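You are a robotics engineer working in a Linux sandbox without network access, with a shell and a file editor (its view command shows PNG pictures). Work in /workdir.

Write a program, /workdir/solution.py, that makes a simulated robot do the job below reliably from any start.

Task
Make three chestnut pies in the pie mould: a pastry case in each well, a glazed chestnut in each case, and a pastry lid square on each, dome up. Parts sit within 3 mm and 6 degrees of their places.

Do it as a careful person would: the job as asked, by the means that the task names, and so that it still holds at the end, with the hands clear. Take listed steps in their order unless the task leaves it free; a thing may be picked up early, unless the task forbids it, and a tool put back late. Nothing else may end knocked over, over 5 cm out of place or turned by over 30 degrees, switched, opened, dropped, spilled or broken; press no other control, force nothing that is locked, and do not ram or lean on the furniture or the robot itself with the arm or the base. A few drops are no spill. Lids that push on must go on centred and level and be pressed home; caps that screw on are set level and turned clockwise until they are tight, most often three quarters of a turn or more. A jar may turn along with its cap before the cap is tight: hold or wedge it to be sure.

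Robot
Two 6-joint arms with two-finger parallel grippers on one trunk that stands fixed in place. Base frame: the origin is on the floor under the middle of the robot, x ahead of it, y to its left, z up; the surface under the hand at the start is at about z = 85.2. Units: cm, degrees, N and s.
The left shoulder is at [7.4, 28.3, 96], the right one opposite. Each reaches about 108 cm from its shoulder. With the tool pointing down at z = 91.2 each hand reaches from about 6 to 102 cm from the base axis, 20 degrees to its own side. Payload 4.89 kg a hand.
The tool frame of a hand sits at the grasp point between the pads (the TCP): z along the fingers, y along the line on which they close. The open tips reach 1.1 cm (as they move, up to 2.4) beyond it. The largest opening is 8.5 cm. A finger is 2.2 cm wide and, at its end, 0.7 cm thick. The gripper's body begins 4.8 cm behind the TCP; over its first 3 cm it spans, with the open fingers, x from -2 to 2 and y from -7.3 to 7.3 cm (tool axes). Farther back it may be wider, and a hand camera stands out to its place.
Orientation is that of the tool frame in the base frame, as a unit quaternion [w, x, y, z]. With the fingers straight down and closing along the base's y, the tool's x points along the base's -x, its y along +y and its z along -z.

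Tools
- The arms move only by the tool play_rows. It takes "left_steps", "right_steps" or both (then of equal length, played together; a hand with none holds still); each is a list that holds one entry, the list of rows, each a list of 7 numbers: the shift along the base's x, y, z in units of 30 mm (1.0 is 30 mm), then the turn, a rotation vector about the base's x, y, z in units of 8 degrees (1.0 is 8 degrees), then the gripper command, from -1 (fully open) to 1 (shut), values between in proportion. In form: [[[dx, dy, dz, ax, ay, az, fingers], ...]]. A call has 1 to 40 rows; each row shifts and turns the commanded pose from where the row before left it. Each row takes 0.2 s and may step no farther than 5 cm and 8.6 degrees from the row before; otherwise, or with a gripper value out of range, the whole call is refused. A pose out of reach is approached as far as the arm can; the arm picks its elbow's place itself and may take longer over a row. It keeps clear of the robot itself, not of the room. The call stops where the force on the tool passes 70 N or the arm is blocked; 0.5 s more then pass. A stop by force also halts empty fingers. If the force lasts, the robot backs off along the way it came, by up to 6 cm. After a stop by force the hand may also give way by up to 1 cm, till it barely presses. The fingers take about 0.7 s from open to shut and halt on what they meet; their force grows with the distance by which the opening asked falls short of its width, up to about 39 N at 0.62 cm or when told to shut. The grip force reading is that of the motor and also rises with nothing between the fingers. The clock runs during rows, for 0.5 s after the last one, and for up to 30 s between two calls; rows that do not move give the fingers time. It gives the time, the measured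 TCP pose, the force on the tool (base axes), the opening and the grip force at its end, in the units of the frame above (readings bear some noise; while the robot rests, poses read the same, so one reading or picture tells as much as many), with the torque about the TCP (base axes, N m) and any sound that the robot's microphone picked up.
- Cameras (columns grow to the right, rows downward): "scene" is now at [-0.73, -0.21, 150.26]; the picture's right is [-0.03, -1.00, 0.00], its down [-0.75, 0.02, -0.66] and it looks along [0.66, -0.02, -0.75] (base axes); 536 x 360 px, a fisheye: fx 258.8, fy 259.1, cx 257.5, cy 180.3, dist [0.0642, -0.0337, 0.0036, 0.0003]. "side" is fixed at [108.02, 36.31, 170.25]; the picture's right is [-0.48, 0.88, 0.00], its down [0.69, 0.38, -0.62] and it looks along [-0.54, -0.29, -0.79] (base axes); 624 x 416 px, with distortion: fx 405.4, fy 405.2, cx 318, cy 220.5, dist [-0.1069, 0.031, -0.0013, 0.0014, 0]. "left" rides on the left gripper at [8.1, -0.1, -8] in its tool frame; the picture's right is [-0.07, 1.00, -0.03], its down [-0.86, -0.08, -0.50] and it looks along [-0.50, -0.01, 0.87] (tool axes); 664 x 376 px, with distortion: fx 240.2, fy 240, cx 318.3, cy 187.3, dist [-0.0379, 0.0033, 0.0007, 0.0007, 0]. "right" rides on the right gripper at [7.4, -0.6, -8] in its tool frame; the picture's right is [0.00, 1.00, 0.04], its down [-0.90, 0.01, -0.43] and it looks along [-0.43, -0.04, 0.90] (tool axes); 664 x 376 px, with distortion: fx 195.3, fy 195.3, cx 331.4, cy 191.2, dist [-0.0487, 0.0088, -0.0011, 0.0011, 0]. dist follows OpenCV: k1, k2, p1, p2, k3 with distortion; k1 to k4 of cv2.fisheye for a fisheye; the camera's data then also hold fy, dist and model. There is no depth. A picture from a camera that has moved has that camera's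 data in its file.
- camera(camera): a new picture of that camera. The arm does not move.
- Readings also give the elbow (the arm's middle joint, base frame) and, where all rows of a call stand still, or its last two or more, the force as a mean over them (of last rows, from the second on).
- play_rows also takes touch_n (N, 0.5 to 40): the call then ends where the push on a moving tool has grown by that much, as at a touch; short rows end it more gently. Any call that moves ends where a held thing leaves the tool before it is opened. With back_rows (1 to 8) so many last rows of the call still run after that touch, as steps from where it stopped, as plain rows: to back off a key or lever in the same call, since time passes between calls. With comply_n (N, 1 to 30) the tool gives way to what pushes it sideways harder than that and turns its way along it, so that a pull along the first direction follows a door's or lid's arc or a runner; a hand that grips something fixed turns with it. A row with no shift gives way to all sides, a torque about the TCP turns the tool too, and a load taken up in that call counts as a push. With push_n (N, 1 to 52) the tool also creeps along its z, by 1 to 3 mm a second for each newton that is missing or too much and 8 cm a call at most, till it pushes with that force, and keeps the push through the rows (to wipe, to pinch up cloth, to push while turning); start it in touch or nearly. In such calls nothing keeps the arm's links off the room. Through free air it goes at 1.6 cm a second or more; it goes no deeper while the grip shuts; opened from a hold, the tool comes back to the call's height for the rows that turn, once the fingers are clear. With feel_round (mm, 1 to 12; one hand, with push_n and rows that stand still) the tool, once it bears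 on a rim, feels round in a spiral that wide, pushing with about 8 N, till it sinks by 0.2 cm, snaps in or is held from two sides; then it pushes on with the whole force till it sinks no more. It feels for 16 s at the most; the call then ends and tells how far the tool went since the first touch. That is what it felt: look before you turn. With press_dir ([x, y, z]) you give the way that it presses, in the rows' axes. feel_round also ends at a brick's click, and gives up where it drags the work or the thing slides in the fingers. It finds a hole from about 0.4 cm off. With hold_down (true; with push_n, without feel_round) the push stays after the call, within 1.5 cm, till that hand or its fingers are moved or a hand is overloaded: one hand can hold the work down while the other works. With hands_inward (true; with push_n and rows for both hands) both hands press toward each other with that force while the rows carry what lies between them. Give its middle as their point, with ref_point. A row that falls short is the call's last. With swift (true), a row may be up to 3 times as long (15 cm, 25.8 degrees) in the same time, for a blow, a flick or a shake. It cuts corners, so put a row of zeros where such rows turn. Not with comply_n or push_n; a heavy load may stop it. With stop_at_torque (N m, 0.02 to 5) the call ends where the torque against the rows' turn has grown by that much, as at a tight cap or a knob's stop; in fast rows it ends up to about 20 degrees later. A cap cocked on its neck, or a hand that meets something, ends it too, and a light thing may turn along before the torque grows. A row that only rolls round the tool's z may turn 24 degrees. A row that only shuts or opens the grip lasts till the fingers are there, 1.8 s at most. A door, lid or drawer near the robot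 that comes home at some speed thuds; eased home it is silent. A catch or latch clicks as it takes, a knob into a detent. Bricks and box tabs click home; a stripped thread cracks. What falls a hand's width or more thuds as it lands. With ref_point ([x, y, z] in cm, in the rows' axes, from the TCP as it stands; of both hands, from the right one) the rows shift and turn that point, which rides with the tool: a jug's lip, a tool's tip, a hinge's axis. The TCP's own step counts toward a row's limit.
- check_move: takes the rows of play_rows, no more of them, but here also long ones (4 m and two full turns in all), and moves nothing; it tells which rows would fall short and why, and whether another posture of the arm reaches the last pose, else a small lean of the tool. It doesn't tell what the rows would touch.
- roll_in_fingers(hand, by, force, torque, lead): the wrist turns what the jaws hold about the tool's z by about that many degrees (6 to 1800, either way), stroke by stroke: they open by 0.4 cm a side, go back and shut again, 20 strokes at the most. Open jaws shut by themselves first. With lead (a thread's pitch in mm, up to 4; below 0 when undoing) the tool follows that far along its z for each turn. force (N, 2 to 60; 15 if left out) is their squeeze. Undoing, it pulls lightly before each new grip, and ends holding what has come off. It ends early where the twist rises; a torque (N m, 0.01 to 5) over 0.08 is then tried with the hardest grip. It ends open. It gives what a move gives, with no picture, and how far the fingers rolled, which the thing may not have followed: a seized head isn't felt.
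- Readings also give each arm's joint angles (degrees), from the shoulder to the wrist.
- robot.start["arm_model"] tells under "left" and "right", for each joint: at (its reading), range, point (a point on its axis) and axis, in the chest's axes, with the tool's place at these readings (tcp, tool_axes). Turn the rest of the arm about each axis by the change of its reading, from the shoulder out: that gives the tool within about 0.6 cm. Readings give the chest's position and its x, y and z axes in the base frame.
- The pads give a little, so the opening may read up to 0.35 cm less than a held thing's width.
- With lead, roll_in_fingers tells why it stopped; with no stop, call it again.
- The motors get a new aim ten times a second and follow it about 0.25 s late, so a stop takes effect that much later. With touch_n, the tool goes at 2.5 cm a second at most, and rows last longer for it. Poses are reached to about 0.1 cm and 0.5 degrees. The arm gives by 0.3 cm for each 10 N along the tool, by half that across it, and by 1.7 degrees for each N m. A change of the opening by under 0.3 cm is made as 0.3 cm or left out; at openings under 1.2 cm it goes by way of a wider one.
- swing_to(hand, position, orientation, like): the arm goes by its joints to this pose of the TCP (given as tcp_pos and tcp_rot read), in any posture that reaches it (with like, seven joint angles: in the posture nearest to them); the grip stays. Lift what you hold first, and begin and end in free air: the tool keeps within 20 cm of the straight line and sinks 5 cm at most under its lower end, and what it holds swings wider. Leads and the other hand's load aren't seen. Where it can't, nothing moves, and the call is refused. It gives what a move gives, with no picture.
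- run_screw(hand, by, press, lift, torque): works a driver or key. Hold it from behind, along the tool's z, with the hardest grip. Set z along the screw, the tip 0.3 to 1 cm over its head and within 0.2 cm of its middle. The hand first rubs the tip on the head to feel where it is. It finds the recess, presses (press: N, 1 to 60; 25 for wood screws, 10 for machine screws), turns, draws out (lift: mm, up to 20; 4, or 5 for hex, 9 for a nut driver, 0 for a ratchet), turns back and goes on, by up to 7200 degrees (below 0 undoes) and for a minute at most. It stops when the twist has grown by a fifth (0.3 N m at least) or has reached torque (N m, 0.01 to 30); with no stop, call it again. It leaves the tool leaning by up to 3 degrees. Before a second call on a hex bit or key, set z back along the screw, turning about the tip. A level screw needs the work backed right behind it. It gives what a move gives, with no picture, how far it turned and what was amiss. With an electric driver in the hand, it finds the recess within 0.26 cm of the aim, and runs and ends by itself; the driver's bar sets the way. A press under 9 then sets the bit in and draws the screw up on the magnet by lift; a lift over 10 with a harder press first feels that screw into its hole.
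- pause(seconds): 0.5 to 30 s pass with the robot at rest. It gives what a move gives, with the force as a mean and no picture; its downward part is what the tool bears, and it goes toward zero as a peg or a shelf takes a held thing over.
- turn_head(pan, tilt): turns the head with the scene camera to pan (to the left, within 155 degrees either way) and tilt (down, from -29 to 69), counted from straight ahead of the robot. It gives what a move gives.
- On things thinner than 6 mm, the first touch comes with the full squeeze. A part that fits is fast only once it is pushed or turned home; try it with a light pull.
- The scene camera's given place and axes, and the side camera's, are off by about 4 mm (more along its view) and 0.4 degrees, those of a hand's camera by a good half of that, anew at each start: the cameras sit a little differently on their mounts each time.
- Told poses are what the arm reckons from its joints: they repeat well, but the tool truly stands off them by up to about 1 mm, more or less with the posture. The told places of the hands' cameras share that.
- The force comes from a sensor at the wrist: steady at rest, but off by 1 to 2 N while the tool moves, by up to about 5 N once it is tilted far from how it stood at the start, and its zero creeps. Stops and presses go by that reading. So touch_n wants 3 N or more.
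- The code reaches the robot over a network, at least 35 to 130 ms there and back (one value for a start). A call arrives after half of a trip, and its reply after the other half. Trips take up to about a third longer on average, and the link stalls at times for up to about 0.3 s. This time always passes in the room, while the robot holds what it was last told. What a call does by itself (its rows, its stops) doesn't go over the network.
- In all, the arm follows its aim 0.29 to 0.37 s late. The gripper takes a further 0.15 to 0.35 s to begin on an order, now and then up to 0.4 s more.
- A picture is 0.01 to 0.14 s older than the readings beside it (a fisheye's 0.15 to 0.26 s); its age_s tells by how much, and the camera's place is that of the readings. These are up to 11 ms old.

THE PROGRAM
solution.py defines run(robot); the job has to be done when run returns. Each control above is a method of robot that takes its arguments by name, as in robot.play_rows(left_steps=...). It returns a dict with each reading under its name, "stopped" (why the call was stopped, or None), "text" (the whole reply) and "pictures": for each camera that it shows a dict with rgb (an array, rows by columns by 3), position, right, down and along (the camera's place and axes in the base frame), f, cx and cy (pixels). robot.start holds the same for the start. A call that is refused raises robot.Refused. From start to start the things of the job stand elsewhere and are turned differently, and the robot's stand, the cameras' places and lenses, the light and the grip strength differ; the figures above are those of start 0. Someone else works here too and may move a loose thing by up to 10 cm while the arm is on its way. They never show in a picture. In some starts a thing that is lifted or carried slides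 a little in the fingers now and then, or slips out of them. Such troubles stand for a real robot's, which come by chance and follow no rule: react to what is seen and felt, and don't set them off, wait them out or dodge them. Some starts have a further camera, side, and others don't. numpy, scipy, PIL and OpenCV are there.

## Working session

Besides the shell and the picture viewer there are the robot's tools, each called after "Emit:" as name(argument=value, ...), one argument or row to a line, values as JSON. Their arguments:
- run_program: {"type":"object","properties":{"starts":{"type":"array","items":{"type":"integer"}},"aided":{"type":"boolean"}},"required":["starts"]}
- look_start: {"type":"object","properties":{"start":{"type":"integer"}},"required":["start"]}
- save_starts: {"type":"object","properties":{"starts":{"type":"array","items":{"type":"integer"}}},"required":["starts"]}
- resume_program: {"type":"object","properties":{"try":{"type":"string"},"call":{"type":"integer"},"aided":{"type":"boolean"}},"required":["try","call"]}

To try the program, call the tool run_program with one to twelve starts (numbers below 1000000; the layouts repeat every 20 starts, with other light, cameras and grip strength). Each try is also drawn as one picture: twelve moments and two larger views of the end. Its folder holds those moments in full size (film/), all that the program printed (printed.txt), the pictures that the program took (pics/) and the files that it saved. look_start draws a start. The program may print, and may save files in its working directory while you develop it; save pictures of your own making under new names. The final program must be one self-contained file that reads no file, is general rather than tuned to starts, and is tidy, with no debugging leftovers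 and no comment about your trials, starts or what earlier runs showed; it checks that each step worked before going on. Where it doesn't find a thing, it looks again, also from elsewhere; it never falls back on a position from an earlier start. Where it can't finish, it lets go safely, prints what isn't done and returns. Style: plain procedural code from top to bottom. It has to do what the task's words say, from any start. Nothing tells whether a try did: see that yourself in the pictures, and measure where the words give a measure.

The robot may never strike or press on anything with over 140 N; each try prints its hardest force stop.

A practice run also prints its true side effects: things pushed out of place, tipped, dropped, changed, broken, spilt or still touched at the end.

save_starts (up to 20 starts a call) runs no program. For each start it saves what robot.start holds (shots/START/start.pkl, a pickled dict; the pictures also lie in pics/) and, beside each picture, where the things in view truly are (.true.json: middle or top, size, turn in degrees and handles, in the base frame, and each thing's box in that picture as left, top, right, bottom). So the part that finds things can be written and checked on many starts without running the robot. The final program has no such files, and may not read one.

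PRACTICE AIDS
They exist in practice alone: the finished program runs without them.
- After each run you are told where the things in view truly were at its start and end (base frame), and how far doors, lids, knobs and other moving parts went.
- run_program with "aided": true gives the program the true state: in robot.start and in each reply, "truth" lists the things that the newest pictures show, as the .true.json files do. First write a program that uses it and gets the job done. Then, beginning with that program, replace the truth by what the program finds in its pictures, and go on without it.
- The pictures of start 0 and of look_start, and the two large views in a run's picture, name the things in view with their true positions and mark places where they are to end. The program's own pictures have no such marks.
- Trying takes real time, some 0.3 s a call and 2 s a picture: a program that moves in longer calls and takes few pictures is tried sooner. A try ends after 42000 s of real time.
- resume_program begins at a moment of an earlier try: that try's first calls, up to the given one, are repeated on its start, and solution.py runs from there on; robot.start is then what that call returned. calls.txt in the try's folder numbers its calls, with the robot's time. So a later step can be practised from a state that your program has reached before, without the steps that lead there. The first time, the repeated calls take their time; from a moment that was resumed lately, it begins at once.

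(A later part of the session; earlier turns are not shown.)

```bash
cd /workdir; cat > dev/reach.py <<'E'
import pickle, json, glob, numpy as np
def truth(i):
    T={}
    for f in glob.glob(f'shots/{i}/pics/*.true.json'):
        for t in json.load(open(f))['things']:
            if 'size' in t: T[(t['name'],tuple(t['centre']))]=t
    return list(T.values())
if __name__=='__main__':
  d=lambda p:(np.hypot(p[0]-6,p[1]-42),np.hypot(p[0]-6,p[1]+42))
  for i in list(range(20))+[20,21,26,39,59,119]:
    T=truth(i); m=[t for t in T if t['name']=='pie mould'][0]
    a=np.radians(m['yaw']); W=[np.array(m['centre'][:2])+8*k*np.array([np.cos(a),np.sin(a)]) for k in (-1,0,1)]
    f=lambda ps:' '.join('%.0f/%.0f'%d(p) for p in ps)
    print(i,'W',f(W),*[' | '+n[-4:]+' '+f([t['centre'] for t in T if t['name']==n]) for n in ('pastry case','glazed chestnut','pastry lid')], m['centre'],m['yaw'], list(pickle.load(open(f'shots/{i}/start.pkl','rb'))['pictures'])[3:])
E
python3 dev/reach.py
```

```text
0 W 69/60 71/68 74/76  | case 74/107 61/80 52/51  | tnut 57/69 52/74 49/68  |  lid 76/92 60/47 70/43 [61.5, -2.7, 86.3] 35.0 ['side']
1 W 84/80 83/73 83/65  | case 69/100 83/104 81/94  | tnut 67/74 63/73 64/67  |  lid 73/95 83/52 88/98 [71.3, -10.0, 86.5] -132.0 ['side']
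2 W 67/74 69/67 72/60  | case 52/90 63/95 60/45  | tnut 54/69 48/71 50/66  |  lid 70/93 66/49 77/51 [59.7, -1.5, 85.7] -113.0 ['side']
3 W 78/65 79/73 81/81  | case 65/95 79/52 81/96  | tnut 67/64 61/65 62/61  |  lid 69/49 62/87 59/50 [69.1, -5.7, 87.1] 43.0 ['side']
4 W 74/58 73/66 74/73  | case 57/89 72/100 73/87  | tnut 61/65 56/67 57/62  |  lid 59/38 66/41 76/43 [61.2, -6.3, 86.3] 50.0 ['side']
5 W 74/60 70/66 66/72  | case 50/64 46/76 84/56  | tnut 57/53 52/55 56/48  |  lid 72/42 79/49 54/81 [59.0, -3.2, 85.5] 78.0 ['side']
6 W 49/95 49/87 50/80  | case 24/99 35/103 45/107  | tnut 31/82 24/82 27/79  |  lid 44/58 50/62 59/69 [53.5, 31.3, 85.3] -99.0 ['side']
7 W 80/64 74/67 69/71  | case 41/67 48/84 91/60  | tnut 71/55 67/50 72/50  |  lid 79/44 86/52 61/80 [62.5, -5.8, 86.2] 94.0 ['side']
8 W 69/63 69/70 70/78  | case 58/94 55/82 69/45  | tnut 52/64 47/69 47/64  |  lid 62/93 71/95 77/92 [61.7, 1.0, 86.1] 49.0 ['side']
9 W 81/60 81/68 81/75  | case 65/81 82/96 73/92  | tnut 64/67 59/69 61/63  |  lid 80/50 70/48 89/97 [66.4, -11.5, 85.2] 46.0 ['side']
10 W 80/58 77/64 75/71  | case 78/101 62/74 62/40  | tnut 65/55 60/56 60/52  |  lid 78/42 71/38 83/88 [62.3, -10.8, 86.4] 63.0 ['side']
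11 W 63/78 66/72 70/66  | case 82/61 45/69 59/89  | tnut 52/59 48/57 53/52  |  lid 70/44 77/53 42/83 [60.7, 4.6, 85.2] -96.0 ['side']
12 W 54/77 51/84 50/91  | case 36/88 42/101 53/62  | tnut 42/74 37/73 41/69  |  lid 51/53 50/101 61/67 [54.9, 26.5, 85.3] 85.0 ['side']
13 W 79/77 77/69 76/61  | case 62/42 78/102 76/86  | tnut 65/71 61/76 60/71  |  lid 84/91 70/44 78/47 [65.4, -7.5, 86.6] -142.0 ['side']
14 W 83/75 78/78 73/83  | case 92/72 54/82 59/91  | tnut 66/71 62/70 66/67  |  lid 86/55 90/63 44/77 [71.7, 0.6, 85.2] 93.0 ['side']
15 W 82/58 82/66 82/73  | case 56/76 75/100 72/39  | tnut 62/60 57/61 60/56  |  lid 85/85 79/44 87/48 [65.6, -13.9, 86.9] 46.0 ['side']
16 W 75/81 75/73 75/66  | case 69/108 60/97 77/50  | tnut 58/70 48/70 54/66  |  lid 57/51 66/49 67/91 [66.9, -1.1, 87.0] -123.0 ['side']
17 W 83/78 82/70 82/63  | case 76/98 72/79 89/90  | tnut 68/58 62/62 64/55  |  lid 68/46 78/48 86/54 [69.1, -10.9, 85.5] -132.0 ['side']
18 W 55/97 55/90 56/83  | case 50/107 40/92 59/64  | tnut 44/72 41/77 40/71  |  lid 53/59 34/105 68/71 [59.6, 30.1, 85.2] -101.0 ['side']
19 W 96/80 93/85 91/90  | case 104/69 72/77 99/61  | tnut 86/75 80/71 82/68  |  lid 72/85 80/92 113/81 [83.9, -8.9, 86.1] 76.0 ['side']
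20 W 69/60 71/68 74/76  | case 74/107 61/80 52/51  | tnut 57/69 52/74 49/68  |  lid 76/92 60/47 70/43 [61.5, -2.7, 86.3] 35.0 ['side']
21 W 84/80 83/73 83/65  | case 69/100 83/104 81/94  | tnut 67/74 63/73 64/67  |  lid 73/95 83/52 88/98 [71.3, -10.0, 86.5] -132.0 ['side']
26 W 49/95 49/87 50/80  | case 24/99 35/103 45/107  | tnut 31/82 24/82 27/79  |  lid 44/58 50/62 59/69 [53.5, 31.3, 85.3] -99.0 ['side']
39 W 96/80 93/85 91/90  | case 104/69 72/77 99/61  | tnut 86/75 80/71 82/68  |  lid 72/85 80/92 113/81 [83.9, -8.9, 86.1] 76.0 ['side']
59 W 96/80 93/85 91/90  | case 104/69 72/77 99/61  | tnut 86/75 80/71 82/68  |  lid 72/85 80/92 113/81 [83.9, -8.9, 86.1] 76.0 ['side']
119 W 96/80 93/85 91/90  | case 104/69 72/77 99/61  | tnut 86/75 80/71 82/68  |  lid 72/85 80/92 113/81 [83.9, -8.9, 86.1] 76.0 ['side']
```

```bash
cd /workdir; df -h . | tail -1; cat > dev/aid.py <<'E'
import numpy as np, pickle
from types import SimpleNamespace as NS
from scipy.spatial.transform import Rotation as Rot
DOWN=np.diag([-1.,1,-1,1])
SIDE={'left':1,'right':-1}
def frame(p=(0,0,0),rv=(0,0,0)):
    T=np.eye(4); T[:3,:3]=Rot.from_rotvec(rv,degrees=True).as_matrix(); T[:3,3]=p; return T
def yaw_of(T): return np.degrees(np.arctan2(T[1,0]-T[0,1],T[0,0]+T[1,1]))
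def wrap(a,n=360): return (a+n/2)%n-n/2
def tip(g): return np.sqrt(5.75**2-(g/2-.55)**2)-3.27
def note(s,r):
    s.r.update(r)
    if r.get('stopped'): print('   STOP',r['stopped'][:90])
    return r
def tool(s,h):
    T=frame(s.r[h+'_tcp_pos']); T[:3,:3]=Rot.from_quat(s.r[h+'_tcp_rot'],scalar_first=True).as_matrix(); return T
def arm(h,T):
    z=T[:3,2]; w=T[:3,3]-24.2*z-[6,42*SIDE[h],96]
    az=np.arctan2(w[1],w[0])+SIDE[h]*np.arcsin(min(1,13.4/np.hypot(*w[:2])))
    out=np.array([np.cos(az),np.sin(az),0]); u=np.cross(z,[-out[1],out[0],0]); u/=np.linalg.norm(u); w=w-10*u
    return np.hypot(w@out,w[2]), wrap(yaw_of(T@DOWN)-np.degrees(az)), out
def split(T):
    y=yaw_of(T@DOWN); return np.r_[T[:3,3],y,Rot.from_matrix((T@DOWN@frame(rv=(0,0,-y)))[:3,:3]).as_rotvec(degrees=True)]
def join(v): return frame(v[:3],v[4:])@frame(rv=(0,0,v[3]))@DOWN
def move(s,h,*goals,gap=None,step=4.,**kw):
    if gap is not None: s.gap[h]=gap
    g=1-2*s.gap[h]/8.5
    path=[tool(s,h)]
    for G in goals:
        a,b=split(path[-1]),split(G)
        n=int(np.ceil(max(1,1.55*np.linalg.norm((b-a)[:3])/step,1.55*(abs(b[3]-a[3])+np.linalg.norm((b-a)[4:]))/8.4)))
        for t in np.arange(1,n+1)/n:
            T=join(a+(b-a)*(3*t*t-2*t**3))
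            for _ in range(3):
                r,_,out=arm(h,T); T[:3,3]-=max(0,r-81.0)*out
            path.append(T)
    rows=[[*map(float,(B[:3,3]-A[:3,3])/3),*map(float,Rot.from_matrix(B[:3,:3]@A[:3,:3].T).as_rotvec(degrees=True)/8),g] for A,B in zip(path,path[1:])] or [[0]*6+[g]]*2
    for i in range(0,len(rows),40):
        r=note(s,s.robot.play_rows(**{h+'_steps':[rows[i:i+40]]},**kw))
        if r['stopped']: return False
    if goals:
        e=tool(s,h)[:3,3]-path[-1][:3,3]; s.errs.append(e)
        if np.linalg.norm(e)>.25: print('   short',e.round(2),r['text'].split('clock')[0][:200])
    return True
def snap(s,h,tag):
    r=s.robot.camera(camera=h); s.truth=r['truth']
    s.shots.append(dict(tag=tag,hand=h,pic={k:v for k,v in r['pictures'][h].items() if k!='rgb'},truth=r['truth'],tool=tool(s,h) if h in SIDE else None,gap=s.r.get(h+'_finger_gap')))
    for t in r['truth']:
        if t['name'] in NAMES:
            k=NAMES[t['name']]; s.seen.setdefault(k,[])
    return r
NAMES={'pastry case':'case','pastry lid':'lid','glazed chestnut':'nut','pie mould':'mould'}
H={'case':2.9,'lid':1.8,'nut':2.1,'mould':2.2}
def true(s,kind):
    return [(frame([*t['centre'][:2],t['centre'][2]-H[kind]/2 if t['tilt'] else t['foot_top_z'][0]],(0,0,t['yaw'])),t) for t in s.truth if NAMES.get(t['name'])==kind]
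def nearest(s,kind,p):
    c=true(s,kind)
    return min(c,key=lambda a:np.linalg.norm(a[0][:3,3]-p)) if c else (None,None)
def fmt(t): return '%s y%s t%s'%(t['centre'],t['yaw'],t['tilt']) if t else None
def up(T,dz): return frame((0,0,dz))@T
def lifted(T,z): return up(T,z-T[2,3])
def view(s,h,p,roll,height):
    out=arm(h,frame(p)@DOWN)[2]; yaw=np.degrees(np.arctan2(out[1],out[0]))+roll
    T=frame(rv=(0,0,yaw))@frame((8-.27*height,0,height-8))@DOWN
    for lean in range(0,44,4):
        V=frame(p,lean*np.array([out[1],-out[0],0]))@T
        if arm(h,V)[0]<79: break
    return V
def use(s,h):
    if s.hand!=h:
        if s.hand: park(s,s.hand)
        s.hand=h
def park(s,h): move(s,h,lifted(tool(s,h),max(108,tool(s,h)[2,3])),frame((40,58*SIDE[h],116))@DOWN,gap=8.5)
def travel(s,h,G,z):
    T=tool(s,h); w=[]
    if T[2,3]<z-.3: w.append(lifted(T,z))
    if G[2,3]<z-.3: w.append(lifted(G,z))
    return move(s,h,*w,G)
SPEC={'case':NS(w=5.6,ask=5.15,grip=2.1,seat=.35),'lid':NS(w=5.6,ask=5.15,grip=.15,seat=3.25),'nut':NS(w=3.0,ask=2.6,grip=.8,seat=2.6)}
def grasp(kind,lean):
    sp=SPEC[kind]
    return frame((0,0,sp.grip+1.1*abs(np.sin(np.radians(lean)))),(0,-lean,0))@frame((0,0,tip(max(sp.ask-.1,2.9))))@DOWN
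def plan(s,kind,P,W):
    best=None
    others=[T[:3,3] for k in ('case','lid','nut') for T,_ in true(s,k) if np.linalg.norm(T[:2,3]-P[:2,3])>1]
    for h in SIDE:
      for lean in (0,5,-5,10,-10,15,-15):
        G=grasp(kind,lean)
        def cost(T):
            r,j,_=arm(h,up(T,2)); return (r>80.8)*1e3+max(0,r-72)*.3+(abs(j)>120)*1e3+abs(j)/100+(abs(yaw_of(T@DOWN))>170)*1e3
        for k in range(4):
          A=P@frame(rv=(0,0,90*k)); a=cost(A@G)
          if kind=='nut' and k%2==0: a+=10
          for sg in (-1,1):
            f=(A@[0,sg*(SPEC[kind].w/2+.9),0,1])[:3]
            for o in others: a+=20*max(0,(4.6 if kind!='nut' else 2.8)-np.linalg.norm((o-f)[:2]))
          for m in range(4):
            B=W@frame(rv=(0,0,90*m)); c=a+cost(B@G)+abs(lean)*.8+(h!=s.hand)*1+(3 if m%2!=(kind=='nut') else 0)
            if best is None or c<best[0]: best=(c,h,k,m,lean)
    return best
def run(robot):
    s=NS(robot=robot,r=dict(robot.start),gap={'left':8.5,'right':8.5},shots=[],truth=robot.start['truth'],seen={},hand=None,errs=[])
    try: job(s)
    finally: pickle.dump(s.shots,open('shots.pkl','wb'))
def job(s):
    M=true(s,'mould')[0][0]; table=M[2,3]; T0=s.truth
    todo={k:[T for T,_ in true(s,k)] for k in ('case','nut','lid')}
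    for h in SIDE: park(s,h)
    snap(s,'scene','scene')
    done=set()
    for kind in ('case','nut','lid'):
        sp=SPEC[kind]
        for i,P in enumerate(todo[kind]):
          for attempt in range(3):
            W=M@frame((8*(i-1),0,0))
            c,h,k,m,lean=plan(s,kind,P,up(W,sp.seat)); use(s,h)
            if h not in done:
                done.add(h)
                travel(s,h,view(s,h,M[:3,3]*[.85,1,1],0,40),table+14); snap(s,h,'survey')
                for roll,ht in ((0,28),(-80,22),(0,17),(80,22)):
                    travel(s,h,view(s,h,M[:3,3],roll,ht),table+9); snap(s,h,'calib')
            travel(s,h,view(s,h,P[:3,3],0,23),table+11); snap(s,h,'look')
            P2,t=nearest(s,kind,P[:3,3])
            if np.linalg.norm(P2[:3,3]-P[:3,3])>.5: print('  MOVED before look',kind,P[:3,3],fmt(t))
            P=P2; M=true(s,'mould')[0][0] if true(s,'mould') else M
            c,h2,k,m,lean=plan(s,kind,P,up(W,sp.seat))
            if h2!=h: continue
            G=grasp(kind,lean); A=P@frame(rv=(0,0,90*k))@G
            travel(s,h,up(A,H[kind]-sp.grip+1.2),table+9); snap(s,h,'pre')
            P2,t=nearest(s,kind,P[:3,3])
            if np.linalg.norm(P2[:3,3]-P[:3,3])>.4: print('  MOVED before pre',kind,P[:3,3],fmt(t)); P=P2; continue
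            move(s,h,gap=sp.w+1.0); move(s,h,A,step=1.,touch_n=4); snap(s,h,'down')
            P2,t=nearest(s,kind,P[:3,3])
            if np.linalg.norm(P2[:3,3]-P[:3,3])>.4: print('  MOVED in descent',kind,P[:3,3],fmt(t)); P=P2; continue
            move(s,h,gap=sp.ask); gp,gf=s.r[h+'_finger_gap'],s.r[h+'_finger_force']; snap(s,h,'shut')
            def held(tag):
                snap(s,h,tag); T=tool(s,h); E=T@np.linalg.inv(G); Q,t=nearest(s,kind,E[:3,3])
                d=(np.linalg.inv(E)@Q)[:3,3]; dy=wrap(yaw_of(Q)-yaw_of(E),90)
                if np.abs(d).max()>.17 or t['tilt']>2 or abs(dy)>2: print('   ',tag,'off',d.round(2),'yaw %.0f'%dy,fmt(t),'gap',s.r[h+'_finger_gap'],s.r[h+'_finger_force'],'t',s.r['clock'])
                return np.linalg.norm(d)<2.2,Q,d
            zc=A[2,3]-P[2,3]+table+(6.3 if kind=='lid' else 4.8)
            move(s,h,lifted(A,zc),step=2); ok,P,d=held('lift')
            if ok:
                B=W@frame((0,0,sp.seat),(0,0,90*m))@G
                V=lifted(B@frame((-3.5,0,0)),zc)
                move(s,h,V,step=3); ok,P,d=held('over')
            if ok:
                M2=true(s,'mould')[0][0]
                if np.linalg.norm(M2[:3,3]-M[:3,3])>.3: print('  MOULD MOVED',M2[:3,3]-M[:3,3])
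                M=M2; W=M@frame((8*(i-1),0,0))
                B=W@frame((0,0,sp.seat),(0,0,90*m))@frame(-d*(np.abs(d)>.12))@G
                move(s,h,lifted(B,zc),up(B,2.4 if kind=='case' else 1.4 if kind=='nut' else .6),step=2); ok,P,d=held('near')
            if not ok:
                move(s,h,gap=8.5); note(s,s.robot.pause(seconds=1)); snap(s,h,'lost'); P,t=nearest(s,kind,P[:3,3]); print('  LOST',kind,fmt(t),t['foot_top_z'],'table',table); continue
            move(s,h,B,step=.6); F=s.r[h+'_ft_force']; held('set')
            move(s,h,gap=sp.w+.9); move(s,h,up(B,3),step=1.5); move(s,h,view(s,h,up(W,2)[:3,3],arm(h,B)[1],17),gap=8.5); snap(s,h,'check')
            Q,t=nearest(s,kind,up(W,sp.seat)[:3,3]); M=true(s,'mould')[0][0]; d=(np.linalg.inv(M@frame((8*(i-1),0,0)))@Q)[:3,3]
            print(kind,i,h[0],k,m,lean,'c%.0f'%c,'grip',gp,gf,'Fz',F[2],'->',d.round(2),'yaw %.0f'%wrap(yaw_of(Q)-yaw_of(M),90),'tilt',t['tilt'])
            break
    travel(s,h,view(s,h,M[:3,3],0,24),table+11); snap(s,h,'final')
    print('track',np.std(s.errs,0).round(3))
E
cp dev/aid.py solution.py
```

```text
/dev/vda        252G  1.6G   80G   2% /
```

Emit:
run_program(
  starts=[0],
  aided=true,
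)

```text
start 0: the program ran to its end; ended at 285 s after 225 calls; force stops 0; side effects: none; picture: runs/008_start0/film.png
truly, at the start (base frame, cm): pie mould middle [61.5, -2.7, 86.3], turned 35.0 degrees; pastry case middle [79.7, 35.4, 86.7], turned -47.0 degrees; glazed chestnut middle [52.4, 9.7, 86.8], turned 168.0 degrees; pastry lid middle [77.1, 16.1, 86.7], turned 85.0 degrees; pastry case middle [61.2, 16.4, 86.7], turned 159.0 degrees; glazed chestnut middle [51.1, 16.3, 86.8], turned 10.0 degrees; pastry lid middle [39.0, -8.6, 86.7], turned 106.0 degrees; pastry case middle [35.5, -0.9, 87.3], turned 52.0 degrees; glazed chestnut middle [46.2, 13.3, 86.8], turned -117.0 degrees; pastry lid middle [41.4, -18.1, 86.7], turned 159.0 degrees; shallow chestnut dish middle [49.4, 12.3, 86.0], turned 28.0 degrees; blue board middle [71.0, 22.1, 85.5], turned 50.0 degrees; green board middle [40.1, -8.9, 85.5], turned 21.0 degrees; large pan support middle [84.3, -33.9, 87.9], turned 18.0 degrees; small pan support middle [84.8, -11.9, 87.9], turned 75.0 degrees
truly, at the end (base frame, cm): pie mould middle [61.5, -2.7, 86.3], turned 35.0 degrees; pastry case middle [54.9, -7.3, 87.1], turned -55.0 degrees; glazed chestnut middle [54.6, -7.4, 87.1], turned -146.0 degrees; pastry lid middle [54.9, -7.2, 89.4], turned 125.0 degrees; pastry case middle [61.5, -2.7, 87.1], turned -144.0 degrees; glazed chestnut middle [50.8, 16.3, 86.8], turned 21.0 degrees; pastry lid middle [61.5, -2.7, 89.4], turned -145.0 degrees; pastry case middle [68.1, 2.0, 87.1], turned 125.0 degrees; glazed chestnut middle [68.2, 2.3, 87.1], turned -149.0 degrees; pastry lid middle [68.0, 1.9, 89.4], turned -145.0 degrees; shallow chestnut dish middle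 [48.7, 12.2, 86.0], turned 30.0 degrees; small pan support middle [84.8, -11.9, 87.9], turned 75.0 degrees; green board middle [40.1, -8.9, 85.5], turned 21.0 degrees; blue board middle [71.0, 22.1, 85.5], turned 50.0 degrees; large pan support middle [84.3, -33.9, 87.9], turned 18.0 degrees; scale power button middle [91.8, 22.1, 87.0], slid to -0.0 (shut 0.0, open 0.2)
truly, parts that move: scale power button slides from 0 (shut) to 2 (open) mm: -0 at the start, -0 to -0 on the way, -0 at the end; scale tare button slides from 0 (shut) to 2 (open) mm: -0 at the start, -0 to -0 on the way, -0 at the end
case 0 l 1 0 0 c1 grip 5.21 2.2 Fz 0.9 -> [-0.04  0.02  0.4 ] yaw 0 tilt 0
case 1 l 2 0 0 c1 grip 5.21 2.3 Fz 1.3 -> [-0.   0.   0.4] yaw 0 tilt 0
case 2 l 3 0 0 c1 grip 5.21 2.2 Fz -0.1 -> [0.1  0.06 0.4 ] yaw 0 tilt 0
   short [-0.09  0.06 -0.28] 
    lift off [-0.01 -0.08 -0.27] yaw -3 [52.2, 9.8, 90.5] y165.0 t1 gap 2.81 6.0 t 116.5
    over off [-0.07 -0.12 -0.27] yaw -3 [56.8, -10.2, 90.8] y-148.0 t1 gap 2.81 6.4 t 119.5
    near off [-0.03 -0.06 -0.29] yaw -3 [55.0, -7.1, 90.2] y-148.0 t1 gap 2.81 6.3 t 121.1
    set off [-0.09 -0.12 -0.33] yaw -2 [54.9, -7.3, 88.8] y-147.0 t1 gap 2.81 6.1 t 122.7
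nut 0 l 1 3 0 c1 grip 2.81 6.7 Fz 0.0 -> [-0.35  0.11  0.8 ] yaw -1 tilt 0
   STOP stopped in row 4 (left hand): the force on the tool changed by as much as was asked; the c
    lift off [-0.03 -0.01 -4.16] yaw 4 [50.8, 16.5, 86.8] y12.0 t0 gap 2.62 0.1 t 141.9
  LOST nut [50.8, 16.5, 86.8] y12.0 t0 [85.7, 87.8] table 85.2
   STOP stopped in row 4 (left hand): the force on the tool changed by as much as was asked; the c
    lift off [ 0.17  0.02 -4.16] yaw 4 [50.8, 16.4, 86.8] y16.0 t0 gap 2.58 0.0 t 160.0
  LOST nut [50.8, 16.4, 86.8] y16.0 t0 [85.7, 87.8] table 85.2
   STOP stopped in row 4 (left hand): the force on the tool changed by as much as was asked; the c
    lift off [ 0.12  0.04 -4.1 ] yaw 5 [50.8, 16.3, 86.8] y21.0 t0 gap 2.55 0.1 t 177.9
  LOST nut [50.8, 16.3, 86.8] y21.0 t0 [85.7, 87.8] table 85.2
  MOVED before look nut [46.2 13.3 85.7] [45.4, 13.0, 86.8] y-115.0 t0
nut 2 l 1 3 0 c0 grip 2.93 14.4 Fz 0.3 -> [0.36 0.25 0.8 ] yaw -4 tilt 0
lid 0 l 3 0 0 c1 grip 5.21 2.1 Fz 1.1 -> [0.01 0.1  3.3 ] yaw 0 tilt 0
lid 1 l 2 0 0 c1 grip 5.21 2.2 Fz 1.6 -> [-0.   0.   3.3] yaw 0 tilt 0
lid 2 l 2 0 0 c1 grip 5.17 2.1 Fz 2.8 -> [-0.04  0.04  3.3 ] yaw 0 tilt 0
track [0.038 0.04  0.059]
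```

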